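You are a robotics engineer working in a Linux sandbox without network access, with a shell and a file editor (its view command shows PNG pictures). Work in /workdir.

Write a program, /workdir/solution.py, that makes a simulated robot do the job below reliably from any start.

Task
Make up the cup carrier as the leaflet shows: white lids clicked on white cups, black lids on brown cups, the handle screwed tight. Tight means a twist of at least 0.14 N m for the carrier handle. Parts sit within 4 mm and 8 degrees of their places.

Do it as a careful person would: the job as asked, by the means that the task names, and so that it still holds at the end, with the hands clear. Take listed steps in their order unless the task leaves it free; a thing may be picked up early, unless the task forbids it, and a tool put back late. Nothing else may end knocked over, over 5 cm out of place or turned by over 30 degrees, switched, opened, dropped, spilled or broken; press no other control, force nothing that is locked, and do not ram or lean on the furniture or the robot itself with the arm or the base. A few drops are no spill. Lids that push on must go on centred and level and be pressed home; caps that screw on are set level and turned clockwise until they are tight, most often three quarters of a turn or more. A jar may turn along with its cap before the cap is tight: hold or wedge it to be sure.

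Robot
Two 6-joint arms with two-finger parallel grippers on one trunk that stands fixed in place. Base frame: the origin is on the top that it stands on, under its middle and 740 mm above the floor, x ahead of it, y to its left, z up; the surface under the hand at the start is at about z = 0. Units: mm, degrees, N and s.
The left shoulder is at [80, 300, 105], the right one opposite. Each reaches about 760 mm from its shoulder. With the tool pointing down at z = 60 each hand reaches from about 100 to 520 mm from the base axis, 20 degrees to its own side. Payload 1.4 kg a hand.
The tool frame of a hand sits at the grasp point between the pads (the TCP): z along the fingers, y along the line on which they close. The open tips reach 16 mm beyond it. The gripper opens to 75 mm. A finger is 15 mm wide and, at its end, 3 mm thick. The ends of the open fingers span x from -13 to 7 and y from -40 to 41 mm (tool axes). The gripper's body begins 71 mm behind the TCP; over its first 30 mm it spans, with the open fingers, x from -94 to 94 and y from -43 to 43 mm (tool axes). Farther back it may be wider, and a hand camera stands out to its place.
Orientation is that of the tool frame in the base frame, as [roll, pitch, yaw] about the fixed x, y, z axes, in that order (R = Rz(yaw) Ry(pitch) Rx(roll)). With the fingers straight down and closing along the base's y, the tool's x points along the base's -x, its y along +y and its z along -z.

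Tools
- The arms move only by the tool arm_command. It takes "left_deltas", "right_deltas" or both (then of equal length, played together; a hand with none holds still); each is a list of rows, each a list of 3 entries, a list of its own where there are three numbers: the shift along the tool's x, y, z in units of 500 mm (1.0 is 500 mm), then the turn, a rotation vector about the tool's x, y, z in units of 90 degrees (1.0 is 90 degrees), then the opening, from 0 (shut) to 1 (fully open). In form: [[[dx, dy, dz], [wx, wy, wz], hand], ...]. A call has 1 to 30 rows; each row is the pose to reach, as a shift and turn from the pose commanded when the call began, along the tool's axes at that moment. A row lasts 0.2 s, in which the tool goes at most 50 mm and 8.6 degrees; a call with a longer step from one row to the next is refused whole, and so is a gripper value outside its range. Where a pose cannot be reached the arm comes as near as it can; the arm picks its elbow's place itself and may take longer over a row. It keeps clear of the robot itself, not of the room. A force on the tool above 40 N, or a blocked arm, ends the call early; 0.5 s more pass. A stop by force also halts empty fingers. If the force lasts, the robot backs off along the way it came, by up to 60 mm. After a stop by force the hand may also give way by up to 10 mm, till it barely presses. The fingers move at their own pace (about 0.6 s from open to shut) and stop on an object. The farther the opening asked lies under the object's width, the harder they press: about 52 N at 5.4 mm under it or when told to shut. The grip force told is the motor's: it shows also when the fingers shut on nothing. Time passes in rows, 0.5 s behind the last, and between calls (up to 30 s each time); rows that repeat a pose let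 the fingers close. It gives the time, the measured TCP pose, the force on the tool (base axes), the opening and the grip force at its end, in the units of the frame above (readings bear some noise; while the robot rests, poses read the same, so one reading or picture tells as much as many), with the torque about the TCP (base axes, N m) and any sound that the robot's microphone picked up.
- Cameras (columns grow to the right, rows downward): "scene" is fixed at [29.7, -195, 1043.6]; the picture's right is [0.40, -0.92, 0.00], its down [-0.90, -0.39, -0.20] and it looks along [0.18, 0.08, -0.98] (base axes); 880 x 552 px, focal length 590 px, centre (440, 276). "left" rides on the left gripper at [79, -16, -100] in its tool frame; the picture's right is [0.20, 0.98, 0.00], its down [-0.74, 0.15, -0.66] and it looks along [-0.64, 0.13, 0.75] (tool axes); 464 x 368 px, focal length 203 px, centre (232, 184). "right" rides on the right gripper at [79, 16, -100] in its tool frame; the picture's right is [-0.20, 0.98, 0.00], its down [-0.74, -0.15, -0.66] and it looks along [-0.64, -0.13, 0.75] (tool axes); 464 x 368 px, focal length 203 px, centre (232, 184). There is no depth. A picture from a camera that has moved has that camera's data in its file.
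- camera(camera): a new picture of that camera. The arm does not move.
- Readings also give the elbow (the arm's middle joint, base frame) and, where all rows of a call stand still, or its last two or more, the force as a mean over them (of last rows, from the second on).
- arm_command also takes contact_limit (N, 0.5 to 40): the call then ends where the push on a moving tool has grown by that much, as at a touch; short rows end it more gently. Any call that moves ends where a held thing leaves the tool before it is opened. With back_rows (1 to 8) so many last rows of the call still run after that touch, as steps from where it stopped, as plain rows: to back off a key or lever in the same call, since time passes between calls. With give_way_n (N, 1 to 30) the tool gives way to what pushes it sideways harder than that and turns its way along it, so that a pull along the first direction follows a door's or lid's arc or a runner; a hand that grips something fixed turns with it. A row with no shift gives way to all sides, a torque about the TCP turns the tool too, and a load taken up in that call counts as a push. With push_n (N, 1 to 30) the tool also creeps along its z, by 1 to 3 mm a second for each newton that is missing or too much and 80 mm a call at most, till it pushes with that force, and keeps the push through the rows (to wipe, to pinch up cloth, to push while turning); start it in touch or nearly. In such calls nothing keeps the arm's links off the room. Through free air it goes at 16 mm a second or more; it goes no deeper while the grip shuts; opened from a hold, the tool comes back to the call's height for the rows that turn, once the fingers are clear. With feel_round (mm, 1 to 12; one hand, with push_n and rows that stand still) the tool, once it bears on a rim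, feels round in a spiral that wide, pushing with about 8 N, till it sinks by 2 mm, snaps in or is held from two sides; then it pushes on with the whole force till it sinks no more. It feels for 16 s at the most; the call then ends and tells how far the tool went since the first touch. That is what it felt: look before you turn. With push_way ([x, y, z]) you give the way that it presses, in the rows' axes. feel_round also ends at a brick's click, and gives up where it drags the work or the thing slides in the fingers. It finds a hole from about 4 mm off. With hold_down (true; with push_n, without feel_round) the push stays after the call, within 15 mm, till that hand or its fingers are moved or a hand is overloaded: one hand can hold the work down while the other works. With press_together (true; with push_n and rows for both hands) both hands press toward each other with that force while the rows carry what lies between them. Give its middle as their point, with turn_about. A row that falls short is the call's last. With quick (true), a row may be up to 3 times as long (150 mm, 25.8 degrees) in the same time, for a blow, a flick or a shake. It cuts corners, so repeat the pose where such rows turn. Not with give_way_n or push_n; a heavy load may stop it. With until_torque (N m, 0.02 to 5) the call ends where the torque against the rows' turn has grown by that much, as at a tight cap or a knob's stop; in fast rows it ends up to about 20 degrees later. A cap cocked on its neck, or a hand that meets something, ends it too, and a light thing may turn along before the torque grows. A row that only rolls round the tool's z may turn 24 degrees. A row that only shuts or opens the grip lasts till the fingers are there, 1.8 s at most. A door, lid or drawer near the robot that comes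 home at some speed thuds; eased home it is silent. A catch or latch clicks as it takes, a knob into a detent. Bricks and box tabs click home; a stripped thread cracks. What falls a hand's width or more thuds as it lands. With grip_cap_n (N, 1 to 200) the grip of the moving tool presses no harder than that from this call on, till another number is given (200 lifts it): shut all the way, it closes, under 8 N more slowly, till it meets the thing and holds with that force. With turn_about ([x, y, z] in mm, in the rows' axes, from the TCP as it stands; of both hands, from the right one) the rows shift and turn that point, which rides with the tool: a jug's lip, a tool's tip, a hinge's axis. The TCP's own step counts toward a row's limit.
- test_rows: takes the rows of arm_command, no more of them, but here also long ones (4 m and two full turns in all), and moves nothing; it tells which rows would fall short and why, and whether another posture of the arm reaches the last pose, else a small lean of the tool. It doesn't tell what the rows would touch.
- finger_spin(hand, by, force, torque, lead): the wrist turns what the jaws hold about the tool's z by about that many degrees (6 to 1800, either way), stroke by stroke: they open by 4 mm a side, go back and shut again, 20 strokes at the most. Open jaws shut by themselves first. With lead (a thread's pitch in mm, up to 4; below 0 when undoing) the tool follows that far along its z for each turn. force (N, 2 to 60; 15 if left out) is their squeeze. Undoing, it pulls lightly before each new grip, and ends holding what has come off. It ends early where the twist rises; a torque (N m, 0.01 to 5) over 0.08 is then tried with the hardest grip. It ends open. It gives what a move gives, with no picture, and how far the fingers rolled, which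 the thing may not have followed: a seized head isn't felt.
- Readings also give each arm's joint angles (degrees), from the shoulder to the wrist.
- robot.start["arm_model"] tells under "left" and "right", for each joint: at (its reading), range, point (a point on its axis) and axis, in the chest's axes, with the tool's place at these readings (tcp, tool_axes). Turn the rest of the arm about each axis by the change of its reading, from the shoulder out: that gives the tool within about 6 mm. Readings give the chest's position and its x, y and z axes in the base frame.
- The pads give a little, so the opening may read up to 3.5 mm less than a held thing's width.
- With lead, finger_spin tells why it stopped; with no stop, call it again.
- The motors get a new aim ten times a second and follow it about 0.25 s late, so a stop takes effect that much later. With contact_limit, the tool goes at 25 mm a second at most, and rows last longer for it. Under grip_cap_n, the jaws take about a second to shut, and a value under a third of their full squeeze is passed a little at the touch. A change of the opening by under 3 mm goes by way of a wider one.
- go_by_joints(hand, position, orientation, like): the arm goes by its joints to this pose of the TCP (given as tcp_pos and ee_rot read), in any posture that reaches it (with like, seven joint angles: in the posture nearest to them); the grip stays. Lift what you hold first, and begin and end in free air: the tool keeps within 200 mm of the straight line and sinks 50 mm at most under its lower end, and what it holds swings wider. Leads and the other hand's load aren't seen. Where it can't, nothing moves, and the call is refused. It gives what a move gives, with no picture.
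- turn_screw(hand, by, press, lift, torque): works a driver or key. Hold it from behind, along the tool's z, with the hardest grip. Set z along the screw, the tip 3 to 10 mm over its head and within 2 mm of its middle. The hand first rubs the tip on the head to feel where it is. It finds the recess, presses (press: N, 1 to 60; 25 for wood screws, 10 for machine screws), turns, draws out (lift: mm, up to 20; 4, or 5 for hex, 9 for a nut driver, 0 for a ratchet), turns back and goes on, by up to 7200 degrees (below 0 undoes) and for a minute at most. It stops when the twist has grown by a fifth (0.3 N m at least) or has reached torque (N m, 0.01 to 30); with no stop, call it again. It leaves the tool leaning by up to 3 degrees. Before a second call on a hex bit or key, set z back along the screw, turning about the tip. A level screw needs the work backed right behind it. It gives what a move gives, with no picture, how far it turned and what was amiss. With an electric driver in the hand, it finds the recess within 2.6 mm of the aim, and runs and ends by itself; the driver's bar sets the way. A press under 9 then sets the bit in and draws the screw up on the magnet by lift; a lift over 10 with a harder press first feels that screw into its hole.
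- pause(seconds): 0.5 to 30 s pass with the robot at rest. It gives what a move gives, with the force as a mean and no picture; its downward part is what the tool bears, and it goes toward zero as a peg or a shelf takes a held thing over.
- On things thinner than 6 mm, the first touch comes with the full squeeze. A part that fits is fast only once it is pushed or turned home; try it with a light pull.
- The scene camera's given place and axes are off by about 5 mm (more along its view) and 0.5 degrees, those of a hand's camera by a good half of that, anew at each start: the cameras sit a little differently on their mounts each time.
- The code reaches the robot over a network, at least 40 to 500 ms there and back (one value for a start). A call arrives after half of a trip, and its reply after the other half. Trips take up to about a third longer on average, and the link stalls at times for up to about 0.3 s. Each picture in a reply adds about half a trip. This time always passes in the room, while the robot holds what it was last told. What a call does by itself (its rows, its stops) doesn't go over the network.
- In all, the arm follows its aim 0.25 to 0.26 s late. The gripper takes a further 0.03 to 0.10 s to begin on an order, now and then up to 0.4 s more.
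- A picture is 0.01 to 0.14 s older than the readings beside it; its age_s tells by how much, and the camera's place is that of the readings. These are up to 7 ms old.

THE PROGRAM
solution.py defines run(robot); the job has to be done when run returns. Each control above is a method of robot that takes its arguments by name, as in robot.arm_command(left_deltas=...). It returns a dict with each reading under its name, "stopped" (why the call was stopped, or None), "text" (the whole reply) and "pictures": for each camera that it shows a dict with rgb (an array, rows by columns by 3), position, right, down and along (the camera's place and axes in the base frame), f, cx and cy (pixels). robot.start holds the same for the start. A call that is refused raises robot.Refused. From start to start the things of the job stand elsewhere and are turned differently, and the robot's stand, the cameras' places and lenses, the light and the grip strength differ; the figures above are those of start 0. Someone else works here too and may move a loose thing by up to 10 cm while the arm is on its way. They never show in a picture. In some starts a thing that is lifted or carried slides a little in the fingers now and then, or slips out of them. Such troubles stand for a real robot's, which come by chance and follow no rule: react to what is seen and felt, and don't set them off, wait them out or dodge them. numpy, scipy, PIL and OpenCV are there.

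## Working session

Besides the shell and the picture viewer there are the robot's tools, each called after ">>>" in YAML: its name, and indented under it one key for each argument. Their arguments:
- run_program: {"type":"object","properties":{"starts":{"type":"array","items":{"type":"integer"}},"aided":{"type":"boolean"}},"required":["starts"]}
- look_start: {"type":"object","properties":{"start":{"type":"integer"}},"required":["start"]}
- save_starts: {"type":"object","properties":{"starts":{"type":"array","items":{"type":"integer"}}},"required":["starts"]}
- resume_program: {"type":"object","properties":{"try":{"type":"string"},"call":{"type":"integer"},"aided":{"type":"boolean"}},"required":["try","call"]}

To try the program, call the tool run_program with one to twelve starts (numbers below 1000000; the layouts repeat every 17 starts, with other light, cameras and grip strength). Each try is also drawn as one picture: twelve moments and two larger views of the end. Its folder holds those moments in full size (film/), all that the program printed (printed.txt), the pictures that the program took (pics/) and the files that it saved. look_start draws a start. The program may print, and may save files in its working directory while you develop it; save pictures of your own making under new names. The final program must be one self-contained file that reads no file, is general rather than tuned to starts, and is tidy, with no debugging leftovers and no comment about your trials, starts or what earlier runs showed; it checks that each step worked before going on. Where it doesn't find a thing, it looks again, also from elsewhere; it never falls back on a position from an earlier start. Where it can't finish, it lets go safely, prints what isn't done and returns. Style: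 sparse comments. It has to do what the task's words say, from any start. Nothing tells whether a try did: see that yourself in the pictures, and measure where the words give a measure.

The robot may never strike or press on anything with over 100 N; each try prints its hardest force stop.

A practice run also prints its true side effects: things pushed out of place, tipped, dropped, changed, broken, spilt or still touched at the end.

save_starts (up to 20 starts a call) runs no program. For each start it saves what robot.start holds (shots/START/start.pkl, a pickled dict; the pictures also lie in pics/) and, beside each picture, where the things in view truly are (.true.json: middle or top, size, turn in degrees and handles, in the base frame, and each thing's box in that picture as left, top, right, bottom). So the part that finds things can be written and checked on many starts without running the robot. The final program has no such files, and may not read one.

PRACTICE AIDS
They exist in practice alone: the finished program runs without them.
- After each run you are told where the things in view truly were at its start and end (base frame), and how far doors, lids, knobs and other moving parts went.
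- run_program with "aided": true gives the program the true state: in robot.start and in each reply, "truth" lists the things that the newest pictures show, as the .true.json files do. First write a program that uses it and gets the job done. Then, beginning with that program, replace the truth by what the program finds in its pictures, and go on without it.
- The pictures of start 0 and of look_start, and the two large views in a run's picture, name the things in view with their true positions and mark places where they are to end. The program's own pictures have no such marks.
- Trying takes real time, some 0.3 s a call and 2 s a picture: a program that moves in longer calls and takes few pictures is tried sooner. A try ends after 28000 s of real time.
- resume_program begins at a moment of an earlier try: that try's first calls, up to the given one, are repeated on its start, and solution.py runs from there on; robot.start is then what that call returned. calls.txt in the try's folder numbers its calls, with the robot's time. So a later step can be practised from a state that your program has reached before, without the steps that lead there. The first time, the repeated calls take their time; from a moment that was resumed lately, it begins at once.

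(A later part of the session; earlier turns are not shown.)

```bash
cd /workdir; cat src/f_arm.py src/g_plan.py
```

```text
# ---------------------------------------------------------------- moving

TABLE = "table"
OPEN = 75.0
BACKLASH = np.array([0.16, 0, 0, 0, 0.04, 0.04])
STIFFNESS = np.array([80.0, 80.0, 80.0, 10.0, 10.0, 10.0])


class Setback(Exception):
    """A step did not work out; the job takes stock and tries again."""


def line(a, b, step=2.5):
    return np.linspace(a, b, 2 + int(np.abs(b - a).max() / step))


def rows_reached(text, count):
    short = re.search(r"(?:fall short|out of reach)\D*row (\d+)", text)
    return int(short[1]) - 1 if short else count


class Arm:
    def __init__(self, world, side):
        self.world, self.side = world, side
        self.chain = Chain(side, world.robot.start["arm_model"][side])
        world.belief.add(self.chain, self.chain.spread)
        self.q = self.chain.angles(world.robot.start[side + "_joint angles"])
        self.play = np.zeros(6)
        self.read(world.robot.start)
        self.aim = self.q.copy()
        self.opening = min(self.gap, OPEN)
        self.friction = np.array([0.22, 0.5, 0.45, 0.35, 0.4, 0.4])
        self.sag = np.zeros(6)
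        self.push = 0.0
        self.heard = ""
        self.held = self.hold = None
        self.barred = []
        self.calibrated = self.adrift = False

    @property
    def pose(self):
        return self.chain.tool(self.q + self.play)

    def sway(self):
        return [(self.chain.span, self.chain.sway(self.q + self.play, False))]

    def read(self, reply):
        R = Rotation.from_euler("xyz", reply[self.side + "_ee_rot"], degrees=True).as_matrix()
        q = self.chain.angles(reply[self.side + "_joint angles"])
        finer = self.chain.solve(pose(R, reply[self.side + "_tcp_pos"]), False)
        q = finer if np.abs(finer - q).max() < 0.5 else q
        keep = np.exp(-np.abs(q - self.q).max() / 15)
        self.world.belief.loosen(self.chain, self.chain.slop * np.sqrt(1 - keep ** 2), keep)
        self.play = np.clip(self.play - (q - self.q), -BACKLASH, BACKLASH)
        self.q, self.reply = q, reply
        self.gap = reply[self.side + "_opening"]
        self.force = np.array(reply.get(self.side + "_mean force", reply[self.side + "_force"]))
        self.torque = np.array(reply[self.side + "_torque"])

    def rows(self, aims):
        steps = inv(self.chain.tool(self.aim, False)) @ self.chain.tool(aims, False)
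        return {self.side + "_deltas": [[(D[:3, 3] / 500).round(7).tolist(), (turn_of(D) / 90).round(7).tolist(),
                                         float(self.opening / OPEN)] for D in steps]}

    def ask(self, aims):
        """What the robot has to say against these aims."""
        try:
            return self.world.robot.test_rows(**self.rows(aims))["text"]
        except self.world.robot.Refused:
            return ""

    def allowed(self, tool):
        """Whether the robot will go to a pose that is close to its own body."""
        hand = apply(tool, [0 * UP, -TOOL])
        if min(norm((hand - t.at)[:, :2]).min() for t in self.world.fixed if t.shape in (MAST, ARM_FOOT)) > 240:
            return True
        return "no clear posture" not in self.ask(np.linspace(self.aim, self.chain.solve(shifted(tool, -6 * UP)), 8))

    def send(self, aims, **options):
        """Plays joint aims as rows; returns why the robot stopped early, if it did."""
        for first in range(0, len(aims), 28):
            some = np.array(aims[first:first + 28], float)
            reply = self.world.robot.arm_command(**self.rows(some), **options)
            self.read(reply)
            self.heard += str(reply.get("heard") or "")
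            extra(reply); keep('stiff', aim=some[-1], q=self.q, f=self.force, t=self.torque, sag=self.sag, fr=self.friction)  # dev
            done = rows_reached(reply["text"], len(some))
            self.aim = np.vstack([self.aim, some])[done]
            if reply["stopped"]:
                self.aim, self.push, self.adrift = self.q + self.sag, 0.0, True
                return reply["stopped"]
            if done < len(some):
                self.barred.append(self.q + np.clip(some[-1] - self.aim, -4, 4))
                self.adrift = True
                return "out of reach"
        return None

    def give(self, q, push):
        """How far the soft joints must be overdriven for the tool to push straight down."""
        frames = self.chain.frames(q)
        at = frames[-1][..., :3, 3]
        torques = [(F[..., :3, "xyz".index(a)] * np.cross(UP, at - F[..., :3, 3])).sum(-1) * push / 1000
                   for F, a in zip(frames, JOINT_AXES)]
        return np.degrees(np.stack(torques, -1) / STIFFNESS)

    def in_range(self, aims):
        return np.clip(aims, self.chain.low - [0, 0, 4, 0, 0, 0] + 0.1, self.chain.high - 0.1)

    def follow(self, path, speed=28.0, free=True, push=0.0, **options):
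        """Goes along joint postures, easing in and out and leading each joint by its friction."""
        path = np.vstack([line(a, b, 1.0) for a, b in zip([self.q, *path], path)])
        T = self.chain.tool(path, False)
        turn = np.degrees(norm(np.diff(T[:, :3, :3], axis=0).reshape(-1, 9)) / np.sqrt(2))
        run = np.r_[0, np.cumsum(np.maximum(norm(np.diff(T[:, :3, 3], axis=0)), 6 * turn) + 1e-6)]
        t = np.linspace(0, 1, 3 + int(1.3 * run[-1] / speed))
        at = run[-1] * (0.2 * t + 0.8 * (3 * t ** 2 - 2 * t ** 3))
        qs = np.array([np.interp(at, run, joint) for joint in path.T]).T
        lead = np.clip(np.diff(qs, axis=0) / 0.03, -1, 1)
        aims = qs[1:] + self.sag + lead * self.friction + self.give(qs[1:], self.push + t[1:] * (push - self.push))
        self.push = push
        aims = self.in_range(aims)
        stopped = self.send(np.vstack([line(self.aim, aims[0])[1:-1], aims, aims[-1], aims[-1]]), **options)
        if stopped and free:
            raise Setback(f"the {self.side} arm stopped: {stopped}")
        if free:
            miss = np.clip(path[-1] - self.q, -1, 1)
            self.sag = np.clip(self.sag + 0.35 * miss, -2, 2)
            self.friction = np.clip(self.friction + 0.15 * miss * lead[-1], 0.05, 1.5)
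        return stopped

    def straight(self, goal, start=None):
        """Postures along the straight way to a tool pose."""
        start = self.pose if start is None else start
        count = 2 + int(max(norm(goal[:3, 3] - start[:3, 3]) / 8, norm(turn_of(inv(start) @ goal)) / 4))
        return self.chain.solve(np.array([blend(start, goal, t) for t in np.linspace(0, 1, count)[1:]]))

    def glide(self, goal, speed=12.0, **options):
        path = self.straight(goal)
        if self.chain.slack(path).min() < -2:
            raise Setback(f"the {self.side} arm cannot reach that far")
        return self.follow(path - np.clip(self.play - (path - self.q), -BACKLASH, BACKLASH), speed, **options)

    def ease(self):
        self.follow([self.q], free=False)

    def rise(self, height):
        """Goes straight up as far as the wrist allows, and the rest of the way from the shoulder."""
        path = np.vstack([self.q, self.straight(shifted(self.pose, height * UP))])
        count = np.argmin(np.r_[True, self.chain.slack(path[1:]) > 0.5, False])
        rest = height * (len(path) - count) / (len(path) - 1) / norm(self.pose[:2, 3] - self.chain.foot[:2])
        self.follow([*path[1:count], path[count - 1] - [0, np.degrees(rest), 0, 0, 0, 0]], 12)

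    def off(self, goal, point):
        return apply(goal, point) - apply(self.pose, point)

    def settle(self, goal, point=(0, 0, 10), within=0.8):
        for _ in range(6):
            if norm(self.off(goal, point)) < within and norm(turn_of(inv(goal) @ self.pose)) < 1.2:
                return
            self.glide(goal)

    def grip(self, opening, force=200):
        self.opening = float(np.clip(opening, 0, OPEN))
        self.send([self.aim] * 2, grip_cap_n=force)
        for _ in range(4):
            before = self.gap
            if abs(self.gap - self.opening) < 1:
                return
            self.send([self.aim] * 2)
            if abs(self.gap - before) < 0.5:
                return

    def twist(self, count):
        """The torque about the vertical, as the mean of so many readings."""
        readings = [self.torque[2]]
        while len(readings) < count:
            self.send([self.aim])
            readings.append(self.torque[2])
        return np.mean(readings)

    def feels(self, width):
        return max(width - 12, 4) < self.gap < width + 5

    def balls(self, q, gap):
        """Balls that cover the fingers, the rest of the hand, the links, and what is held."""
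        frames = self.chain.frames(q)
        camera = CAMERA_BALLS * [1, self.chain.signs[0], 1, 1]
        links = np.concatenate([moved(frames[k], balls) for k, balls in LINK_BALLS.items()], -2)
        load = np.zeros((0, 4))
        if self.held:
            points = apply(self.held.state, self.held.shape.body)
            load = np.c_[points, np.ones(len(points))]
        return (moved(frames[-1], np.vstack(both_fingers(FINGER_BALLS, gap))),
                moved(frames[-1], np.vstack([PALM_BALLS, camera])), links, moved(frames[-1], load))

    def clearance(self, qs, gap=None, touching=()):
        """The least room around the arm at each posture; fingers and load need none from what is `touching`."""
        fingers, hand, links, load = self.balls(np.atleast_2d(qs), self.gap if gap is None else gap)
        balls = np.concatenate([hand + [0, 0, 0, 3], links[:, :-2] + [0, 0, 0, 6], fingers, load], 1)
        body = balls.shape[1] - fingers.shape[1] - load.shape[1]
        room = balls[..., 2] - balls[..., 3]
        room[:, body:body + fingers.shape[1]] -= self.world.unknown_height()
        if TABLE in touching:
            room[:, body:] += 60 * (room[:, body:] > -0.3)
        if self.held:
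            room[:, -1] = np.minimum(room[:, -1], self.world.inside_table(load[:, -1, :2]) / 3)
        room = np.minimum(room, 60)
        for thing in self.world.things + self.world.fixed:
            if thing is self.held:
                continue
            some = balls[:, :body + fingers.shape[1]] if thing in touching else balls
            p = apply(inv(thing.pose), some[..., :3])
            for solid in thing.shape.solids:
                near = np.nonzero(norm(p - solid.middle) - some[..., 3] < solid.radius + 60)
                apart = solid.distance(p[near]) - some[..., 3][near] - 6 * (thing.shape in (LEAFLET, WALL, MAST))
                room[near] = np.minimum(room[near], apart + 60 * ((thing in touching) & (near[1] >= body) & (apart > -2)))
        other = next(arm for arm in self.world.arms.values() if arm is not self)
        theirs = np.vstack(other.balls(other.q, other.gap)[1:3])[None] + [0, 0, 0, 25]
        wrist = len(LINK_BALLS[3])
        pairs = ((balls[:, :body + 40:2], theirs), (np.concatenate([hand[:, -4:], fingers[:, ::5]], 1), links[:, wrist:]))
        gaps = [(norm(a[:, :, None, :3] - b[:, None, :, :3]) - a[:, :, None, 3] - b[:, None, :, 3]).min((1, 2))
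                for a, b in pairs]
        gaps += [3 * norm((np.atleast_2d(qs) - q) * [1, 1, 1, 1, 1, 0.3]) - 20 for q in self.barred]
        return np.min([room.min(1), *gaps], axis=0)

    def rate(self, tools, gap, touching=(), lift=0.0):
        """How easily the arm takes each tool pose and those above it; minus infinity if it can't."""
        slack, room = np.full((2, len(tools)), 99.0)
        for height in dict.fromkeys((lift, lift / 2, 0.0)):
            q = self.chain.solve(shifted(tools, height * UP))
            slack = np.minimum(slack, self.chain.slack(q) + 2 * (height > 0))
            fit = (slack > 3) & (room > 3)
            if fit.any():
                room[fit] = np.minimum(room[fit], self.clearance(q[fit], gap, touching))
        score = -40 / np.maximum(slack, 1) - 60 / np.maximum(room, 1) - (q[:, 4] / 40) ** 2 - (q[:, 5] / 70) ** 2
        return np.where((slack > 3) & (room > 3), score, -np.inf)

    def farthest(self, tools, touching, push):
        """The index of the last of these poses to which the arm can go, one after the other, while pushing."""
        count = np.argmin(np.r_[True, np.isfinite(self.rate(tools[1:], OPEN, touching)), False])
        path = self.chain.solve(tools[:count])
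        reached = rows_reached(self.ask(self.in_range(path + self.give(path, push))), count)
        self.barred += list(path[reached:])
        return max(reached - 1, 0)

    def choose(self, tools, scores):
        """The index of the best of these poses that the robot allows; those that it doesn't are struck off."""
        while np.isfinite(scores.max()) and not self.allowed(tools[scores.argmax()]):
            scores[scores.argmax()] = -np.inf
        return scores.argmax()

    def route(self, goal):
        """Postures by which to reach another one through free air, or None."""
        ends = np.array([self.q, goal])
        ends_room, ends_at = self.clearance(ends), self.chain.tool(ends)[:, :3, 3]
        rng = np.random.default_rng(0)

        def clear(a, b, margin):
            qs = line(a, b, 2.0)
            away = norm(self.chain.tool(qs)[:, None, :3, 3] - ends_at)
            return (self.clearance(qs) >= np.minimum(margin, (ends_room - 2 + 0.15 * away).min(1))).all()

        def raised(q, by, scatter=0.0):
            q = q + by * np.array([0, -1, -0.15, 0.4, 0, 0]) + scatter * rng.normal(size=6) * [1, 0.6, 0.8, 1, 1, 2]
            return np.clip(q, self.chain.low + 2, self.chain.high - 2)

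        for margin in (28, 16, 8):
            options = [[]] + [[raised(q, by) for q in ends] for by in (6, 12, 20, 30, 45)]
            options += [[raised(q, rng.uniform(5, 45), 12) for q in ends] for _ in range(40)]
            for vias in options:
                path = [self.q, *vias, goal]
                if all(clear(a, b, margin) for a, b in zip(path, path[1:])):
                    return path[1:]
        return None

    def travel(self, goal):
        path = self.route(goal)
        if path is None:
            raise Setback(f"the {self.side} arm finds no free way")
        for q in path:
            self.anchor()
            self.follow([q])

    def anchor(self):
        """After a stop the robot's own aim is unknown; a move to a stated pose makes it known again."""
        if self.adrift and self.clearance(self.q)[0] > 15 and self.chain.slack(self.q) > 1:
            T = self.chain.tool(self.q, False)
            try:
                reply = self.world.robot.go_by_joints(
                    hand=self.side, position=T[:3, 3].tolist(), like=self.reply[self.side + "_joint angles"],
                    orientation=Rotation.from_matrix(T[:3, :3]).as_euler("xyz", degrees=True).tolist())
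            except self.world.robot.Refused as e:
                note("anchor refused", e)  # dev
                return
            self.aim, self.adrift = self.q, False
            self.read(reply)


# ---------------------------------------------------------------- choosing grasps

HOVER = 50.0
SPINS = pose(rot("z", np.arange(0.0, 360, 15)))
CUP_FORCE = 3
BAR_PAD = np.array([-1.0, 0, 4])


def leaning(azimuth, lean, pad, at):
    """Tool poses that close level, lean towards an azimuth and have a point of the pads at a place."""
    R = rot("z", azimuth) @ rot("y", 180 - np.asarray(lean))
    return pose(R, at - R @ pad)


def over(tool, floor=1.2, gap=0.0):
    """A tool pose, raised as far as its fingertips need to stay over a floor."""
    return shifted(tool, max(0, floor - apply(tool, np.vstack(both_fingers(FINGER_TIP, gap)))[:, 2].min()) * UP)


class Grip:
    """A way to hold a thing: the tool's pose in its frame, which may be spun about its axis."""

    def __init__(self, tool, width, force, cost, spins=True):
        self.tool, self.width, self.force, self.cost, self.spins = tool, width, force, cost, spins
        self.opening = min(width + 24, OPEN)


def grips(shape, start):
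    for lean in range(-90, 91, 5):
        cost = abs(lean - 10) / 10
        if shape is CUP:
            yield Grip(leaning(0, lean, (-1, 0, 2), 55.5 * UP), CUP_WIDTH, CUP_FORCE, cost)
        elif shape is HANDLE:
            yield Grip(leaning(0, lean, BAR_PAD, HANDLE.middle), 20, 200, cost)
            yield Grip(leaning(90, lean, (0, 0, 10.5), HANDLE.middle), 56, 200, cost + 2)
        elif abs(lean) < 50 or 0.1 < start[2, 2] < 0.9:
            yield Grip(over(leaning(0, lean, (0, 0, 13), 4 * UP)), 60, 20, cost)
    # Further ways to hold what has fallen over, so as to shift or turn it: spots on its round parts.
    spots = {CUP: [(55.5 * UP, 2, CUP_WIDTH), (14 * UP, 2, 43)],
             HANDLE: [(z * UP, 2, 10) for z in (60, 76, 44, 24)] + [((x, 0, BAR_HEIGHT), 0, 20) for x in (-19, 19)]}
    for rank, (spot, axis, width) in enumerate(spots.get(shape, [(3 * UP, 2, 60)]) if start[2, 2] < 0.7 else ()):
        for lean, turn in itertools.product(range(-45, 56, 10), range(0, 360, 30 if start[2, 2] < -0.9 else 180)):
            pad = (-1, 0, 5) if shape is CUP else (0, 0, 12)
            tool = over(leaning(heading(start[:, axis]) + turn, lean, pad, apply(start, spot)))
            yield Grip(inv(start) @ tool, width, {CUP: CUP_FORCE, HANDLE: 200}.get(shape, 20),
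                       9 + rank / 4 + abs(lean - 10) / 10, spins=False)


class Place:
    """Where a thing is to go: a spot on another thing, or a pose on the table."""

    def __init__(self, base, spot, lift=HOVER, turns=SPINS):
        self.base, self.spot, self.lift, self.turns = base, spot, lift, turns

    @property
    def at(self):
        return apply(self.base.pose, self.spot) if self.base else self.spot


class Plan:
    """The best way for an arm to take a thing to a place, if there is one."""

    def __init__(self, arm, thing, place, start=None):
        self.arm, self.thing, self.place, self.score = arm, thing, place, -np.inf
        in_hand = arm.held is thing and start is None
        start = thing.pose if start is None else start
        spins = SPINS[::12]
        if thing.shape is not HANDLE:
            spins = pose(rot("z", heading(start[2]))) @ (SPINS if start[2, 2] > 0.9 else spins)
        for grip in [arm.hold] if in_hand else sorted(grips(thing.shape, start), key=lambda g: g.cost):
            if -grip.cost - 4 < self.score:
                break
            holds = inv(thing.state)[None] if in_hand else spins @ grip.tool if grip.spins else grip.tool[None]
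            take = np.zeros(1) if in_hand else arm.rate(start @ holds, grip.opening, (thing, TABLE), HOVER)
            if take.max() - grip.cost <= self.score:
                continue
            goals = shifted(place.turns, place.at)
            gives = goals @ pose(rot("z", (thing.shape is not HANDLE) * (90 - heading(holds[0, :, 1])))) @ holds[0]
            give = arm.rate(gives, min(grip.width + 14, OPEN), (thing, TABLE, place.base), place.lift)
            if thing.shape is HANDLE and place.base:
                give = np.minimum(give, np.roll(give, 2))
            if take.max() + give.max() - grip.cost <= self.score:
                continue
            i, j = 0 if in_hand else arm.choose(start @ holds, take), arm.choose(gives, give)
            if take[i] + give[j] - grip.cost > self.score:
                self.score, self.grip = take[i] + give[j] - grip.cost, grip
                self.hold, self.goal, self.facing = holds[i], goals[j], gives[j]

    def __bool__(self):
        return bool(np.isfinite(self.score))

    def tool(self, height):
        """The tool pose that has the thing, as it now lies in the hand, so far over its place."""
        held = self.thing.state
        tool = pose(aligning((self.facing @ held)[:3, 2], self.goal[:3, 2])) @ self.facing
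        tool = shifted(tool, self.place.at + height * UP - (tool @ held)[:3, 3])
        return over(tool, CARRIER_TOP + 5 if self.place.base else 0, self.arm.gap)


def best_of(plans):
    return max(plans, key=lambda plan: plan.score, default=None)
```

```bash
cd /workdir; sed -n 1,290p src/h_job.py
```

```text
# ---------------------------------------------------------------- looking about and handling

REST = np.array([0.0, -15, 97, 86, 0, 0])


class Worker:
    def __init__(self, robot):
        self.world = World(robot)
        self.main, self.helper = self.world.arms["right"], self.world.arms["left"]
        self.ready = False

    @property
    def carrier(self):
        return self.world.all(CARRIER)[0]

    def get_clear(self, arm):
        """Draws the hand back from the leaflet if it is beside it, then up."""
        hand = np.vstack(arm.balls(arm.q, arm.gap)[:2])[:, :3]
        if any(t.distance(hand).min() < 90 for t in self.world.fixed if t.shape is LEAFLET):
            out = (arm.pose[:3, 3] - arm.chain.foot) * [1, 1, 0]
            path = arm.straight(shifted(arm.pose, -unit(out) * np.clip(norm(out) - 180, 0, 110)))
            arm.follow(np.clip(path, arm.chain.low + 1, arm.chain.high - 1))
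        if arm.pose[2, 3] < 160:
            arm.follow([arm.q - [0, 8, 0, 0, 0, 0]], 12)

    def get_ready(self):
        """Finds the table and the leaflet, parks the arms, and picks the one nearer to the carrier for the work."""
        world = self.world
        found = world.find_room(world.picture("scene"))
        for arm in world.arms.values():
            self.get_clear(arm)
            self.rest(arm)
        if not found:
            for arm in world.arms.values():
                self.rest(arm, 75)
            world.find_room(world.picture("scene"))
        if world.find_carrier(world.picture("scene")):
            self.main, self.helper = sorted(world.arms.values(), key=lambda a: norm(a.chain.foot - self.carrier.at))
        self.ready = True

    def rest(self, arm, outward=0):
        for yaw in (outward, outward / 2, 0, -12, -24, -36):
            q = (REST - [yaw, 0, 0, 0, 0, 0]) * arm.chain.signs
            if arm.clearance(q)[0] > 25:
                if np.abs(q - arm.q).max() > 3:
                    arm.travel(q)
                return

    def make_room_for(self, arm):
        self.rest(*((self.helper, 0) if arm is self.main else (self.main, 75)))

    def sweep(self, arm, lean=0):
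        """Pictures from the hand as it swings over the table."""
        views = []
        for k, yaw in enumerate(range(-85, 112, 28)):
            q = (REST + [yaw, 0, 0, -lean, 8 * (-1) ** k, 15 * (-1) ** (k // 2)]) * arm.chain.signs
            if arm.clearance(q)[0] > 25 and arm.route(q):
                arm.travel(q)
                views.append(self.world.look(arm.side))
        return views

    def take_stock(self):
        """Looks the whole table over, from more and more places, until every part is found."""
        world = self.world
        for thing in world.things:
            thing.credit = min(thing.credit, 0)
        views, world.searching = [], True
        for arm, lean in ((self.main, 0), (self.main, 18), (self.helper, 0)):
            self.make_room_for(arm)
            self.rest(arm, 75 * (arm is self.main))
            views.append(world.look("scene"))
            if not world.all(CARRIER) or self.carrier.verdict != "seen":
                world.find_carrier(views[-1])
            views += self.sweep(arm, lean)
            if not world.all(CARRIER) or self.carrier.credit < 0:
                any(world.find_carrier(view) for view in views[::-1])
            for thing in [t for t in world.things if t.credit < 0 and t.shape is not CARRIER and t.freedom is not HELD]:
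                world.forget(thing)
            if world.all(CARRIER):
                self.find_parts(arm, views, lean > 0)
            if world.complete():
                break
        world.searching = False
        if not world.all(CARRIER):
            raise Setback("the carrier is not to be seen")

    def find_parts(self, arm, views, insist):
        """Finds the lacking parts in these pictures, with a closer look from several sides where there is doubt."""
        world = self.world
        if not world.lacking():
            return
        finder = Finder(world, views)
        doubtful = finder.discover()
        points = [t.middle for t in doubtful]
        for shape in world.lacking():
            points += itertools.islice(finder.peaks(shape), int(insist and shape is not BLOCK))
        for thing in doubtful:
            world.forget(thing)
        views += [self.inspect(arm, p, turn, 10, max(90, 175 - p[2])) for p in points for turn in (-80, 0, 80)]
        if points:
            Finder(world, views).discover()

    def inspect(self, arm, point, turn=0.0, lean=10, distance=90):
        """Looks at a point from near by, turned by about so much from the arm's own direction."""
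        options = np.array(list(itertools.product(range(-120, 121, 15), range(-10, 51, 10), (0, 25, 60))))
        tools = leaning(heading(point - arm.chain.foot) + options[:, 0], options[:, 1], (10, 0, distance), point)
        tools = shifted(tools, -options[:, 2:] * tools[:, :3, 2])
        score = arm.rate(tools, arm.gap, lift=-18) - np.abs(options - [turn, lean, 0]) @ [0.1, 0.1, 0.04]
        best = arm.choose(tools, score)
        if np.isfinite(score[best]):
            arm.travel(arm.chain.solve(tools[best]))
        return self.world.look(arm.side)

    def calibrate(self, arm):
        if not arm.calibrated:
            for turn, lean, distance in ((90, 10, 120), (45, 30, 70), (0, 0, 80), (-45, 30, 110), (-90, 10, 80)):
                self.inspect(arm, self.carrier.middle, turn * arm.chain.signs[0], lean, distance)
            arm.calibrated = True

    def sight(self, arm, thing=None):
        """Looks from the hand; what it holds and what it makes for must be as expected."""
        checked = [t for t in (arm.held, thing) if t]
        self.world.look(arm.side, checked)
        for t in self.world.things:
            doubted = t.credit < -1 or t.verdict == "gone" or (t in checked and t.verdict == "missed")
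            if doubted and (t.alarms < 2 or (t.verdict == "gone" and t is not arm.held)):
                t.alarms += 1
                raise Setback(f"a {t.shape.name} is not where it was")

    def pick(self, plan):
        arm, thing, grip = plan.arm, plan.thing, plan.grip
        note("PICK", arm.side, thing.shape.name, self.world.colour(thing), thing.at, thing.lean, "w", grip.width, "lean", angle_between((thing.pose @ plan.hold)[:3, 2], -UP), plan.score)  # dev
        if arm.held is thing:
            return
        colour = self.world.colour(thing)
        self.calibrate(arm)
        arm.opening = grip.opening
        arm.travel(arm.chain.solve(shifted(thing.pose @ plan.hold, HOVER * UP)))
        self.sight(arm, thing)
        for height in (28, 6):
            arm.glide(shifted(thing.pose @ plan.hold, height * UP))
            self.sight(arm, thing)
        if self.world.colour(thing) != colour:
            raise Setback("that cup is of the other colour")
        arm.settle(thing.pose @ plan.hold)
        self.close_on(arm, thing, grip.width, grip.force)
        arm.hold = grip
        arm.glide(shifted(arm.pose, HOVER * UP))
        self.sight(arm)
        note("  in hand", (thing.state @ plan.hold)[:3, 3], turn_of(thing.state @ plan.hold), arm.gap)  # dev

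    def close_on(self, arm, thing, width, force):
        arm.grip(0, force)
        note("  closed", arm.gap, arm.reply[arm.side + "_grasp_force"])  # dev
        if not arm.feels(width):
            arm.grip(OPEN)
            raise Setback(f"the fingers missed the {thing.shape.name}")
        across = arm.pose[:3, 1]
        centred = shifted(thing.pose, across * (across @ (arm.pose[:3, 3] - thing.middle)))
        self.world.put(thing, centred, arm, (1, 0.5, 1, 1.5, 2, 1.5))
        arm.held = thing

    def bring(self, plan, last):
        """Takes the held thing to just over its place, correcting by sight on the way down."""
        arm, place = plan.arm, plan.place
        arm.travel(arm.chain.solve(plan.tool(place.lift)))
        for height in (0.7 * place.lift, last + 4):
            self.sight(arm, place.base)
            arm.glide(plan.tool(height))
        self.sight(arm, place.base)
        arm.settle(plan.tool(last), plan.thing.state[:3, 3])

    def release(self, arm, base):
        thing = arm.held
        arm.ease()
        arm.grip(arm.gap + 6, 5)
        arm.grip(arm.hold.width + 14)
        self.world.put(thing, thing.pose, base, (1, 1, 1, 1.5, 1.5, 1.5))
        arm.held = None
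        arm.rise(35)
        self.sight(arm, thing)

    def set_down(self, plan):
        self.pick(plan)
        self.bring(plan, 3)
        plan.arm.glide(plan.tool(-0.5), free=False)
        self.release(plan.arm, None)

    def lower_by_feel(self, arm):
        """Lowers the held thing onto a clear spot until it touches, however it lies in the fingers."""
        spot = next(self.free_spots(arm, arm.held), arm.pose[:3, 3] * [1, 1, 0])
        tool = leaning(heading(spot - arm.chain.foot), 25, (0, 0, 20), spot)
        arm.travel(arm.chain.solve(shifted(tool, 130 * UP)))
        arm.glide(tool, 5, free=False, contact_limit=4)
        arm.grip(OPEN, 10)
        self.world.forget(arm.held)
        arm.held = None
        arm.rise(60)

    def free_spots(self, arm, thing):
        """Clear spots on the table for a thing, well apart, those in easy reach first."""
        spots = np.c_[grid(20), np.full(len(grid(20)), 10)]
        room = np.min([t.distance(spots) for t in self.world.things + self.world.fixed if t is not thing], axis=0)
        room = np.minimum(room, self.world.inside_table(spots[:, :2]) - 30)
        cost = 0.3 * norm(spots - thing.middle) - 3 * np.minimum(room, 110)
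        cost += sum(np.abs(norm(spots - a.chain.foot) - 350) for a in (arm, self.main)) / 2
        cost[(room < 65) | (norm(spots - arm.chain.foot) > 520)] = np.inf
        while np.isfinite(cost.min()):
            yield spots[cost.argmin()] * [1, 1, 0]
            cost[norm(spots - spots[cost.argmin()]) < 70] = np.inf

    def ways_to_leave(self, thing, spot):
        """Ways to let a thing go at a spot, each with the pose in which it will then rest."""
        shape, out = thing.shape, heading(spot - self.main.chain.foot)
        if shape is not HANDLE or thing.lean < 45:
            yield Place(None, spot), pose(p=spot)
        if thing.lean < 45:
            return
        for turn, side in itertools.product((90, -90, 60, -60, 120, -120, 180), (1,) if shape is HANDLE else (1, -1)):
            lean, fall = {HANDLE: (88, 0), CUP: (83, 0)}.get(shape, (62, 45))
            R = rot("z", out + turn + 90 - 90 * side) @ rot("y", side * lean)
            if shape is HANDLE:
                R = rot("z", out + turn - heading(thing.pose[:, 2])) @ thing.pose[:3, :3]
            at = spot - R[:, 2] * [1, 1, 0] * shape.points[:, 2].max() / 2
            place = Place(None, at + (fall - (shape.points @ R[2]).min()) * UP, turns=pose(R[None]))
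            yield place, shifted(resting(shape, 0 if fall else lean, out + turn + 90), at)

    def relay(self, arm, thing, goal=None):
        """Moves a thing to a clear spot from which the main arm can take it to its goal."""
        for spot in itertools.islice(self.free_spots(arm, thing), 5):
            found = []
            for place, rests in self.ways_to_leave(thing, spot):
                first = Plan(arm, thing, place)
                second = first and goal and Plan(self.main, thing, goal, rests)
                if first and (second or not goal):
                    first.score += second.score if goal else 0
                    found.append(first)
            if found:
                self.set_down(best_of(found))
                return True
        return False

    def drag(self, arm, lid):
        """Draws a lid that lies beyond grasping nearer, with the shut fingertips hooked over its far edge."""
        points = apply(lid.pose, lid.shape.points[::4])
        others = [t for t in self.world.things + self.world.fixed if t is not lid]
        out = (lid.middle - arm.chain.foot) * [1, 1, 0]
        leans, rolls = np.array(list(itertools.product(range(40, 80, 3), range(-105, 106, 15)))).T
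        R = rot("z", heading(out)) @ rot("y", 180 - leans) @ rot("z", rolls)
        tips = np.vstack(both_fingers(FINGER_TIP[:4], 0)) @ np.swapaxes(R, 1, 2)
        on_top = pose(R, np.r_[lid.middle[:2], points[:, 2].max()] - tips[range(len(R)), tips[..., 2].argmin(1)])
        ways = [-length * rot("z", side) @ unit(out) for length in (40, 60, 80) for side in range(-60, 61, 15)]
        for hook, way in itertools.product((31, 26, 0) if lid.lean < 90 else [0], sorted(ways, key=lambda w: norm(out + w))):
            swept = np.vstack([points + share * way for share in (0.25, 0.5, 0.75, 1, 1.25)])
            if min(t.distance(swept).min() for t in others) < 12 or self.world.inside_table(swept[:, :2]).min() < 0:
                continue
            tools = shifted(on_top, -hook * unit(way))
            score = sum(arm.rate(shifted(tools, share * way), 0, (lid,), 30) for share in (0, 1)) - leans / 3
            if np.isfinite(score.max()):
                touch = shifted(tools[score.argmax()], -lid.at)
                note("DRAG", lid.at, way, hook, leans[score.argmax()], rolls[score.argmax()])  # dev
                arm.grip(0, 15)
                arm.travel(arm.chain.solve(shifted(touch, lid.at + 30 * UP)))
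                for height in (12, 4):
                    self.sight(arm, lid)
                    arm.settle(shifted(touch, lid.at + height * UP), within=1.5)
                for share in (0, 1):
                    arm.glide(shifted(touch, lid.at - 2 * UP + share * way), 5, free=False, push=1.5)
                self.world.put(lid, shifted(lid.pose, way), None, (12, 12, 0.15, 0.15, 0.15, 10))
                arm.rise(40)
                arm.grip(OPEN)
                self.sight(arm, lid)
                note("  dragged to", lid.at)  # dev
                return True
        return False


# ---------------------------------------------------------------- the job

LID_SEAT = CUP_HEIGHT - 5
THREAD_START = STUD_TOP - 6
TIGHT = 0.22
MAX_STEPS = 150
MAX_SETBACKS = 12


class Job(Worker):
    def __init__(self, robot):
```

```bash
cd /workdir; sed -n 290,530p src/h_job.py; cat src/y_dev.py src/z_dev.py
```

```text
    def __init__(self, robot):
        super().__init__(robot)
        self.cleared = set()
        self.snug = False
        self.twists = []

    def places(self):
        """Each place to fill, in the leaflet's order, with the kind and colour of part that belongs there."""
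        wells = [(Place(self.carrier, at + CARRIER_FLOOR * UP, 45), "cup", colour)
                 for at, colour in sorted(WELLS, key=lambda well: well[1] != "white")]
        rims = [(Place(self.occupant(place), LID_SEAT * UP, 40), "lid", "white" if colour == "white" else "black")
                for place, _, colour in wells]
        return wells + rims + [(Place(self.carrier, THREAD_START * UP, 36), "handle", "brown")]

    def occupant(self, place):
        return next((t for t in self.world.things if place.base and t.parent is place.base
                     and norm(t.state[:2, 3] - place.spot[:2]) < 15), None)

    def open_places(self):
        return [entry for entry in self.places() if not getattr(self.occupant(entry[0]), "fitted", False)]

    def confirm(self, arm, thing, place):
        """Counts a part as fitted if it is seen level and in its place."""
        within = 3.3 if thing.shape is CUP else 1.2
        for turn in (None, 0, 50, -50):
            if turn is not None:
                self.inspect(arm, thing.middle, turn)
            if thing.verdict == "seen" and thing.lean < 1.6 * within and norm(thing.at - place.at) < within:
                note("  fitted", thing.at - place.at, thing.lean); truth(self.world, thing)  # dev
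                thing.fitted = True
                break
        return thing.fitted

    def step(self):
        """Picks up or fits the next part, or moves something so that it can be fitted."""
        place, name, colour = self.open_places()[0]
        there = self.occupant(place)
        if there and name == "handle":
            return self.tighten(self.main, there)
        parts = [t for t in ([there] if there else self.world.things)
                 if (t.shape.name, self.world.colour(t)) == (name, colour) and not t.fitted]
        if not parts and not there:
            raise Setback(f"a {name} is missing")
        for arm in sorted((self.main, self.helper), key=lambda a: not a.held):
            self.make_room_for(arm)
            plan = best_of(Plan(arm, t, place) for t in parts if arm.held in (None, t) and not self.covering(t))
            if plan and arm.held:
                return {"cup": self.seat_cup, "lid": self.click_lid, "handle": self.set_handle}[name](plan)
            if plan:
                return self.pick(plan)
            if arm.held or there:
                if self.relay(arm, arm.held or there):
                    return None
            elif any(self.make_way(arm, t, place) for t in parts):
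                return None
        raise Setback(f"there is no way to take the {name}")

    def covering(self, thing):
        """What lies on a thing."""
        above = apply(thing.pose, thing.shape.points[::2]) + 5 * UP
        return [t for t in self.world.things if t is not thing and t.parent is None and thing.parent is None
                and t.lean > 10 and t.middle[2] > thing.middle[2] and t.distance(above).min() < 2]

    def make_way(self, arm, thing, place):
        """Brings a part within reach, or else clears away what is in the way."""
        blocking = self.covering(thing)
        if not blocking:
            far_lid = thing.shape.name == "lid" and norm(thing.at - arm.chain.foot) > 560
            if self.relay(arm, thing, place) or (far_lid and self.drag(arm, thing)):
                return True
            blocking = [t for t in self.world.things if t is not thing and not t.fitted
                        and t.shape not in (CARRIER, BLOCK) and t not in self.cleared
                        and min(norm((t.middle - at)[:2]) for at in (thing.middle, place.at)) < 150]
        for other in sorted(blocking, key=lambda t: norm(t.at - thing.at) - 2 * t.middle[2]):
            if self.relay(arm, other, self.places()[-1][0] if other.shape is HANDLE else Place(self.carrier, 90 * UP, 10)):
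                self.cleared.add(other)
                return True
        return False

    def seat_cup(self, plan):
        self.bring(plan, 3)
        plan.arm.glide(plan.tool(-0.5), free=False)
        self.release(plan.arm, self.carrier)
        self.confirm(plan.arm, plan.thing, plan.place)

    def click_lid(self, plan):
        arm, lid = plan.arm, plan.thing
        self.bring(plan, 7)
        arm.heard = ""
        for push in (0, 4, 8, 13):
            arm.glide(plan.tool(0), 4, free=False, push=push)
            if push and arm.heard:
                break
        lid.fitted = ("snap" in arm.heard or "click" in arm.heard) and norm(lid.at - plan.place.at) < 8
        note("  clicked", lid.fitted, lid.at - plan.place.at, push)  # dev
        self.release(arm, plan.place.base)
        if not lid.fitted:
            self.confirm(arm, lid, plan.place)

    def set_handle(self, plan):
        arm, handle = plan.arm, plan.thing
        self.bring(plan, 8)
        for aside in [0 * UP, 0 * UP, *circle(1.8, n=6)]:
            arm.settle(shifted(plan.tool(8), aside), handle.state[:3, 3], 0.6)
            arm.glide(shifted(plan.tool(-1), aside), 4, free=False)
            self.sight(arm, self.carrier)
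            note("  on stud", handle.at - plan.place.at, handle.lean, arm.force)  # dev
            if (handle.at - plan.place.at)[2] < 2.5 and norm((handle.at - plan.place.at)[:2]) < 3:
                self.twists = []
                return self.stroke(arm, handle, 4)
            arm.glide(plan.tool(11))
        raise Setback("the handle does not go onto its stud")

    def stroke(self, arm, handle, push):
        """Turns the held handle clockwise as far as the wrist goes, pressing the carrier down to keep it in place."""
        start, axis = arm.pose, self.carrier.at
        angles = np.linspace(0, 180, 28)
        end = angles[arm.farthest(about(axis, rot("z", -angles)) @ start, (handle, self.carrier), 1.6 * push)]
        arm.follow([arm.q], free=False, push=push)
        angle = twist = 0
        while angle < end and twist < TIGHT:
            snug = twist > 0.06 or (self.snug and angle < 15)
            angle = min(end, angle + (3 if snug else 14))
            if arm.glide(about(axis, rot("z", -angle)) @ start, 20, free=False, push=1.6 * push if snug else push):
                break
            self.twists.append(arm.torque[2])
            idle = np.percentile(self.twists, 40) if len(self.twists) > 12 else 0.08
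            twist = arm.twist(1 if arm.torque[2] - idle < 0.06 else 4) - idle
        self.snug = twist > 0.05
        note("  stroke", angle, twist, (np.array(self.twists[-8:]) * 1000).astype(int), arm.force, handle.at - self.carrier.at)  # dev
        arm.ease()
        arm.grip(OPEN)
        arm.held = None
        upright = pose(rot("z", heading(handle.pose[:, 0])), axis + (THREAD_START - 1.5) * UP)
        self.world.put(handle, upright, self.carrier, (0.3, 0.3, 1.2, 0.5, 0.5, 6))
        self.world.belief.loosen(self.carrier, (1, 1, 0, 0, 0, 3))
        if twist >= TIGHT:
            handle.fitted = True
            arm.rise(30)
        self.sight(arm, handle)

    def tighten(self, arm, handle):
        """Takes a new grip on the handle, as far anticlockwise as the wrist goes, and turns it on."""
        self.make_room_for(arm)
        facing = heading(self.carrier.at - arm.chain.foot)
        first = facing + 135 - (facing + 135 - heading(handle.pose[:, 0])) % 90
        options = []
        for lean in range(0, 46, 5):
            score = arm.rate(leaning(first - np.arange(0, 300, 10), lean, BAR_PAD, handle.middle), OPEN, (handle,))
            for k in (0, 9):
                length = np.argmin(np.r_[np.isfinite(score[k:k + 19]), False])
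                options.append((length - abs(lean - 10) / 10, first - 10 * k, lean))
        length, azimuth, lean = max(options)
        if length < 2:
            raise Setback("the handle cannot be turned from here")
        if norm(apply(arm.pose, BAR_PAD) - handle.middle) < 15:
            now = facing + wrap(heading(arm.pose[:, 1]) - 90 - facing), np.degrees(np.arcsin(-arm.pose[2, 0]))
            path = arm.chain.solve(leaning(*np.linspace(now, (azimuth, lean), 30).T, BAR_PAD, handle.middle))
            if arm.chain.slack(path).min() < 0 or arm.clearance(path, OPEN, (handle,)).min() < 2:
                arm.rise(30)
                return self.rest(arm)
            arm.follow(path)
        else:
            arm.opening = OPEN
            arm.travel(arm.chain.solve(leaning(azimuth, lean, BAR_PAD, handle.middle)) - [0, 9, 0, 0, 0, 0])
            self.sight(arm, handle)
            arm.follow([arm.chain.solve(leaning(azimuth, lean, BAR_PAD, handle.middle))], 12)
        self.sight(arm, handle)
        azimuth += wrap(heading(handle.pose[:, 0]) - azimuth, 90)
        arm.settle(leaning(azimuth, lean, BAR_PAD, np.r_[self.carrier.at[:2], handle.middle[2]]))
        self.close_on(arm, handle, 20 if abs(wrap(heading(handle.pose[:, 0]) - azimuth, 180)) < 45 else 56, 200)
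        return self.stroke(arm, handle, 10)

    def recover(self):
        """Frees the hands and finds out how things stand."""
        self.world.searching = True
        for arm in self.world.arms.values():
            if arm.held:
                arm.grip(0, arm.hold.force)
                if not arm.feels(arm.hold.width):
                    self.world.forget(arm.held)
                    arm.held = None
                    arm.grip(OPEN, 10)
            for _ in range(4):
                if arm.clearance(arm.q)[0] < 20 and arm.pose[2, 3] < 190:
                    arm.rise(40)
        self.take_stock()

    def do(self):
        setbacks, troubled = 0, True
        for _ in range(MAX_STEPS):
            try:
                if not self.ready:
                    self.get_ready()
                if troubled:
                    self.recover()
                    troubled = False
                if not self.open_places():
                    self.rest(self.main, -heading(self.carrier.at - self.main.chain.foot) * self.main.chain.signs[0])
                    return self.sight(self.main, self.carrier)
                snap(self, 'step')  # dev
                self.step()
            except (Setback, self.world.robot.Refused) as setback:
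                print("Looking again:", setback)
                note("SETBACK", setback, [(t.shape.name, t.verdict, t.credit) for t in self.world.things if t.verdict in ("gone", "missed")])  # dev
                snap(self, 'back')  # dev
                setbacks, troubled = setbacks + 1, True
                if setbacks > MAX_SETBACKS:
                    break
        return None

    def withdraw(self):
        """Puts down what is still held and takes the hands clear."""
        for arm in (self.main, self.helper):
            with suppress(Setback, self.world.robot.Refused):
                if arm.held:
                    self.relay(arm, arm.held)
            with suppress(Setback, self.world.robot.Refused):
                if arm.held:
                    self.lower_by_feel(arm)
            with suppress(Setback, self.world.robot.Refused):
                self.rest(arm)

    def left_over(self):
        if not self.world.all(CARRIER):
            return ["everything, as the carrier was not found"]
        return [f"{colour} {name}" for _, name, colour in self.open_places()]


def run(robot):
    job = Job(robot)
    job.do()
    job.withdraw()
    print("Not done: " + ", ".join(job.left_over()) if job.left_over() else "The carrier is made up.")


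VERBOSE = False
SAVE = True
def extra(reply):
    for k, v in reply.items():
        if k in ('t', 'text', 'truth', 'pictures') or k.startswith('chest') or 'allow a turn' in k: continue
        if k.split('_', 1)[-1] in ('tcp_pos', 'ee_rot', 'force', 'mean force', 'torque', 'opening', 'grasp_force', 'joint angles', 'elbow'): continue
        if v: note('  !!', k, ':', v)
def overlay(world, view, k=2):
    im = cv2.resize(view.rgb.astype(np.uint8), None, fx=k, fy=k, interpolation=cv2.INTER_CUBIC)
    for t in world.things + getattr(view, 'also', []):
        pts = world.visible(view, t)[0]
        col = {'seen': (255, 0, 255), 'hidden': (0, 120, 255)}.get(t.verdict, (255, 0, 0))
        for u in view.project(apply(t.pose, pts))[::2]:
            x, y = np.round((u + .5) * k - 1).astype(int); im[y:y+2, x:x+2] = col
    return im
def draw(world, view):
    if SAVE:
        view.n = getattr(view, 'n', LOG[-1][0])
        cv2.imwrite('ov%04d.jpg' % view.n, overlay(world, view, 2 if view.size[0] < 500 else 1)[..., ::-1], [cv2.IMWRITE_JPEG_QUALITY, 92])
def truth(world, *things):
    tr = next((o['truth'] for _, n, _, o in LOG[::-1] if o.get('truth') and n == 'camera'), None)
    car = next((t for _, n, _, o in LOG[::-1] for t in (o.get('truth') or []) if t['name'] == 'cup carrier'), None)
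    if not tr or not car: return
    off = np.r_[np.array(car['centre'][:2]) - world.all(CARRIER)[0].at[:2], 0]
    for th in things:
        c = apply(th.pose, [0, 0, {'handle': 55, 'cup': 28.5, 'lid': 8.5}.get(th.shape.name, 10)]) + off
        t = min(tr, key=lambda x: norm(np.array(x['centre']) - c) + 999 * (th.shape.name not in x['name']))
        note('   truth', t['name'], t['centre'], 'mine-true', c - t['centre'], {k: v for k, v in t.items() if k not in ('name', 'centre', 'size', 'box', 'boxes')})
def snap(job, tag):
    names = {id(v): k for k, v in globals().items() if isinstance(v, Shape) or (isinstance(v, type) and v.__module__ == Shape.__module__)}
    names[id(job.world.robot)] = 'robot'
    class P(_pk.Pickler):
        def persistent_id(s, o): return names.get(id(o))
    if SAVE: P(open('%s%04d.pkl' % (tag, LOG[-1][0]), 'wb')).dump(job)


import pickle as _pk, time as _tm, traceback as _tb
_run = run
LOG = []
_OUT = open('notes.txt', 'w')
class _Rec:
    def __init__(s, r):
        s._r = r; s.Refused = r.Refused; s.start = r.start; s.n = 0
        s._log('start', {}, r.start)
    def _log(s, name, kw, out):
        o = {k: v for k, v in out.items() if k != 'pictures'}
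        o['pictures'] = {c: {k: v for k, v in p.items() if k != 'rgb'} for c, p in out.get('pictures', {}).items()}
        LOG.append((s.n, name, kw, o))
    def __getattr__(s, name):
        f = getattr(s._r, name)
        def g(**kw):
            s.n += 1
            out = f(**kw)
            s._log(name, kw, out)
            return out
        return g
def note(*a):
    with np.printoptions(precision=1, suppress=True, linewidth=200):
        print('[%d]' % (LOG[-1][0] if LOG else 0), *[round(float(x), 2) if isinstance(x, (float, np.floating)) else x for x in a], file=_OUT, flush=True)
def keep(name, **kw):
    LOG.append((LOG[-1][0] if LOG else 0, 'keep:' + name, _pk.loads(_pk.dumps(kw)), {}))
def run(robot):
    t0 = _tm.process_time()
    try:
        _run(_Rec(robot))
    finally:
        print('cpu', round(_tm.process_time() - t0))
        _pk.dump(LOG, open('log.pkl', 'wb'))
```

```bash
cd /workdir; cat rp.py; cat tmp/all4.sh tmp/t4.py tmp/acc.py ed.py nt.sh; ls runs | tail -30
```

```text
# offline replay of a run with the code it ran with, then move the state into the current code
exec(open('/workdir/dev.py').read())
import types,io,copy
def build(text,name):
    m=types.ModuleType(name); sys.modules[name]=m
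    text=text.replace("_OUT = open('notes.txt', 'w')","import sys; _OUT = sys.stdout").replace("SAVE = True","SAVE = False")
    exec(compile(text,name,'exec'),m.__dict__); return m
class Stop(BaseException): pass
class Replay:
    class Refused(Exception): pass
    def __init__(s,run,stop):
        s.L={n:(name,o) for n,name,kw,o in load(run) if not name.startswith('keep')}; s.n=0; s.stop=stop
        for p in shots(run): s.L[p['n']][1]['pictures'][p['cam']]=p
        s.start=s.L[0][1]
    def __getattr__(s,name):
        def g(**kw):
            s.n+=1
            if s.n>=s.stop: raise Stop
            if s.n not in s.L: raise s.Refused('refused')
            assert s.L[s.n][0]==name,(s.n,name,s.L[s.n][0]); return s.L[s.n][1]
        return g
S=build(open('/workdir/solution.py').read(),'cur')
def state(run,stop):
    """job just before call `stop` (9999: at the end), in the current code"""
    f='/workdir/tmp/st_%s_%s_%d.pkl'%(*run,stop); r=Replay(run,stop)
    if not os.path.exists(f):
        m=build(open(rundir(run)+'/solution.py').read(),'old'); m._OUT=io.StringIO(); m.print=lambda *a,**k:None
        job=m.Job(r)
        try: job.do()
        except Stop: pass
        class P(pickle.Pickler):
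            def persistent_id(s,o):
                if o is r: return 'robot'
                if isinstance(o,m.Shape): return next((k for k,v in m.__dict__.items() if v is o),None)
        P(open(f,'wb')).dump(job)
    class U(pickle.Unpickler):
        def persistent_load(s,k): return r if k=='robot' else getattr(S,k)
        def find_class(s,mod,n): return getattr(S,n) if mod=='old' else super().find_class(mod,n)
    r.n,r.stop=stop-1,99999
    return U(open(f,'rb')).load()
def snapshot(run,n,stop=None):
    """job from the latest snapshot at or before call n; with stop, replayed (current code) to just before that call"""
    f=max((f for f in glob.glob(rundir(run)+'/[sb]???[0-9]*.pkl') if int(f[-8:-4])<=n),key=lambda f:int(f[-8:-4])); r=Replay(run,stop or 99999); r.n=int(f[-8:-4])
    class U(pickle.Unpickler):
        def persistent_load(s,k): return r if k=='robot' else getattr(S,k)
    job=U(open(f,'rb')).load()
    if stop:
        out,S._OUT=S._OUT,io.StringIO()
        try: job.step() if 'step' in f[-12:] else job.recover()
        except Stop: pass
        S._OUT=out; r.n,r.stop=stop-1,99999
    return job
def show(world,views,k=.6):
    ims=[]
    for v in views:
        im=S.overlay(world,v,2 if v.size[0]<500 else 1)
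        if im.shape[0]==736: im=im[:540][::-1,::-1]
        ims.append(cv2.resize(np.ascontiguousarray(im),None,fx=k,fy=k,interpolation=cv2.INTER_AREA))
    sheet(ims,max(1,int(1700/(928*k))))
globals().update({k:v for k,v in S.__dict__.items() if k not in globals() and not k.startswith('_')})
Arm.allowed=lambda s,t:True
def why(a,q,gap,skip=()):
    out=[]
    for nm,b in zip('fhlL',a.balls(q,gap)):
        if nm=='l': b=b[:-2]
        if not len(b): continue
        out.append(((b[:,2]-b[:,3]).min(),nm,'table'))
        for t in a.world.things+a.world.fixed:
            if not(t in skip and nm in'fL'): d=t.distance(b[:,:3])-b[:,3]; out.append((d.min(),nm+str(d.argmin()),t.shape.name))
    return ' '.join('%.0f %s-%s'%o for o in sorted(out)[:3])
def initial(run):
    """job and views at the first search of a recorded run"""
    r=Replay(run,9999); j=S.Job(r); got=[]
    def fp(arm,views,ins): got.extend(views); raise Stop
    j.find_parts=fp; out,S._OUT=S._OUT,io.StringIO()
    try: j.do()
    except Stop: pass
    S._OUT=out; return j,got
def passive(j,hi):
    """takes in the recorded calls up to hi; returns the views"""
    r=j.world.robot; views=[]
    while r.n<hi:
        name,o=r.L.get(r.n+1,('',0))
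        if name=='camera': views.append(j.world.look(list(o['pictures'])[0]))
        else:
            r.n+=1
            if name in('arm_command','go_by_joints'):
                for a in j.world.arms.values(): a.read(o)
    return views
def truths(r,lo,hi):
    out=[]
    for n in range(hi,lo-1,-1):
        for t in (r.L.get(n,(0,{}))[1].get('truth') or []) if r.L.get(n,('',))[0] in('camera','start') else []:
            if not any(t['name']==u['name'] and norm(np.subtract(t['centre'],u['centre']))<12 for u in out): out.append(t)
    return out
def compare(th,tr):
    c=apply(th.pose,[0,0,{'handle':55,'cup':28.5,'lid':8.5,'block':13}.get(th.shape.name,24)])
    t=min(tr,key=lambda x:norm(np.array(x['centre'])-c)+999*(not x['name'].endswith(th.shape.name)))
    return norm(c-t['centre']),th.lean-t.get('tilt',0)
export OMP_NUM_THREADS=1 OPENBLAS_NUM_THREADS=1; ls /workdir/runs | grep -E "^${1:-01[5789]}" | grep -v 018_start12 | sed 's/^0//; s/start//' | xargs -P2 -n1 sh -c 'python3 /workdir/tmp/t4.py $0 2>&1 | tail -1'
exec(open('/workdir/rp.py').read())
import time
run=tuple(map(int,sys.argv[1].split('_'))); V=len(sys.argv)>2
j,views=initial(run); t=time.time()
if not V: S._OUT=io.StringIO()
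f=Finder(j.world,views)
if V and sys.argv[2]=='2':
    S.VERBOSE=True; n0=S.note; S.note=lambda *a:None if 'fit' in a[0] else n0(*a)
got=f.discover(); tr=truths(j.world.robot,0,j.world.robot.n)
print(run,'t %.0f'%(time.time()-t),'lack',[s.name for s in j.world.lacking()],[(th.shape.name,bool(s),np.round(compare(th,tr)).tolist()) for th,s in f.found.items() if th.shape is not BLOCK and (not s or compare(th,tr)[0]>17 or abs(compare(th,tr)[1])>4)], '' if V else [l.split(']')[-1] for l in S._OUT.getvalue().split('\n') if 'found handle' in l])


_step = Job.step
_ACC = {}
def _accident_step(self):
    if not _ACC:
        _ACC['rng'] = np.random.default_rng(int(self.world.robot.start['pictures']['scene']['rgb'].sum()) + 1)
        _ACC['due'] = {int(_ACC['rng'].integers(6, 10)), int(_ACC['rng'].integers(2, 6))} | ({1} if _ACC['rng'].random() < 0.4 else set())
    rng, arm, n = _ACC['rng'], self.main, len(self.open_places())
    if arm.held and n in _ACC['due'] and arm.held.shape.name == self.open_places()[0][1]:
        _ACC['due'].remove(n)
        way = (self.carrier.at - arm.held.middle) * [1, 1, 0]
        for _ in range(200):
            T = shifted(arm.pose, unit(way) * rng.uniform(20, min(norm(way), 220)) + rng.uniform(0, 80) * UP) @ pose(rot('y', rng.uniform(-45, 45)) @ rot('x', rng.uniform(-20, 20)))
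            q = arm.chain.solve(T)
            if arm.chain.slack(q) > 3 and arm.clearance(q)[0] > 25 and arm.allowed(T):
                arm.travel(q)
                note('ACCIDENT', arm.held.shape.name, arm.held.middle, arm.held.lean)
                arm.grip(OPEN)
                raise Setback('test drop')
    return _step(self)
Job.step = _accident_step
def sub(f,a,b,n=1):
    f='/workdir/src/'+f+('' if f.endswith('.py') else '.py')
    s=open(f).read(); assert s.count(a)==n,(f,a,s.count(a)); open(f,'w').write(s.replace(a,b))
def between(f,a,b,new):
    """replace from the start of a up to (not including) b; b=None: to the end"""
    f='/workdir/src/'+f+'.py'; s=open(f).read(); assert s.count(a)==1,(a,s.count(a)); i=s.index(a); j=len(s) if b is None else s.index(b,i+1)
    open(f,'w').write(s[:i]+new+s[j:])
#!/bin/bash
# nt.sh RUN START [pattern]
f=$(printf "/workdir/runs/%03d_start%s/notes.txt" $1 $2); echo "== $1 $2"; grep -E "${3:-PICK|SETBACK|forget|DRAG|!! (stopped :|.*reach|heard : [^s])|stud|refused}" $f | cut -c1-${W:-170}
015_start1
015_start11
015_start2
015_start3
015_start6
015_start7
016_start7
017_start11
017_start13
017_start4
017_start5
017_start6
017_start7
018_start10
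018_start11
018_start12
018_start13
018_start14
018_start15
018_start16
018_start3
018_start4
018_start6
018_start8
018_start9
019_start11
019_start12
019_start23
019_start28
019_start6
```

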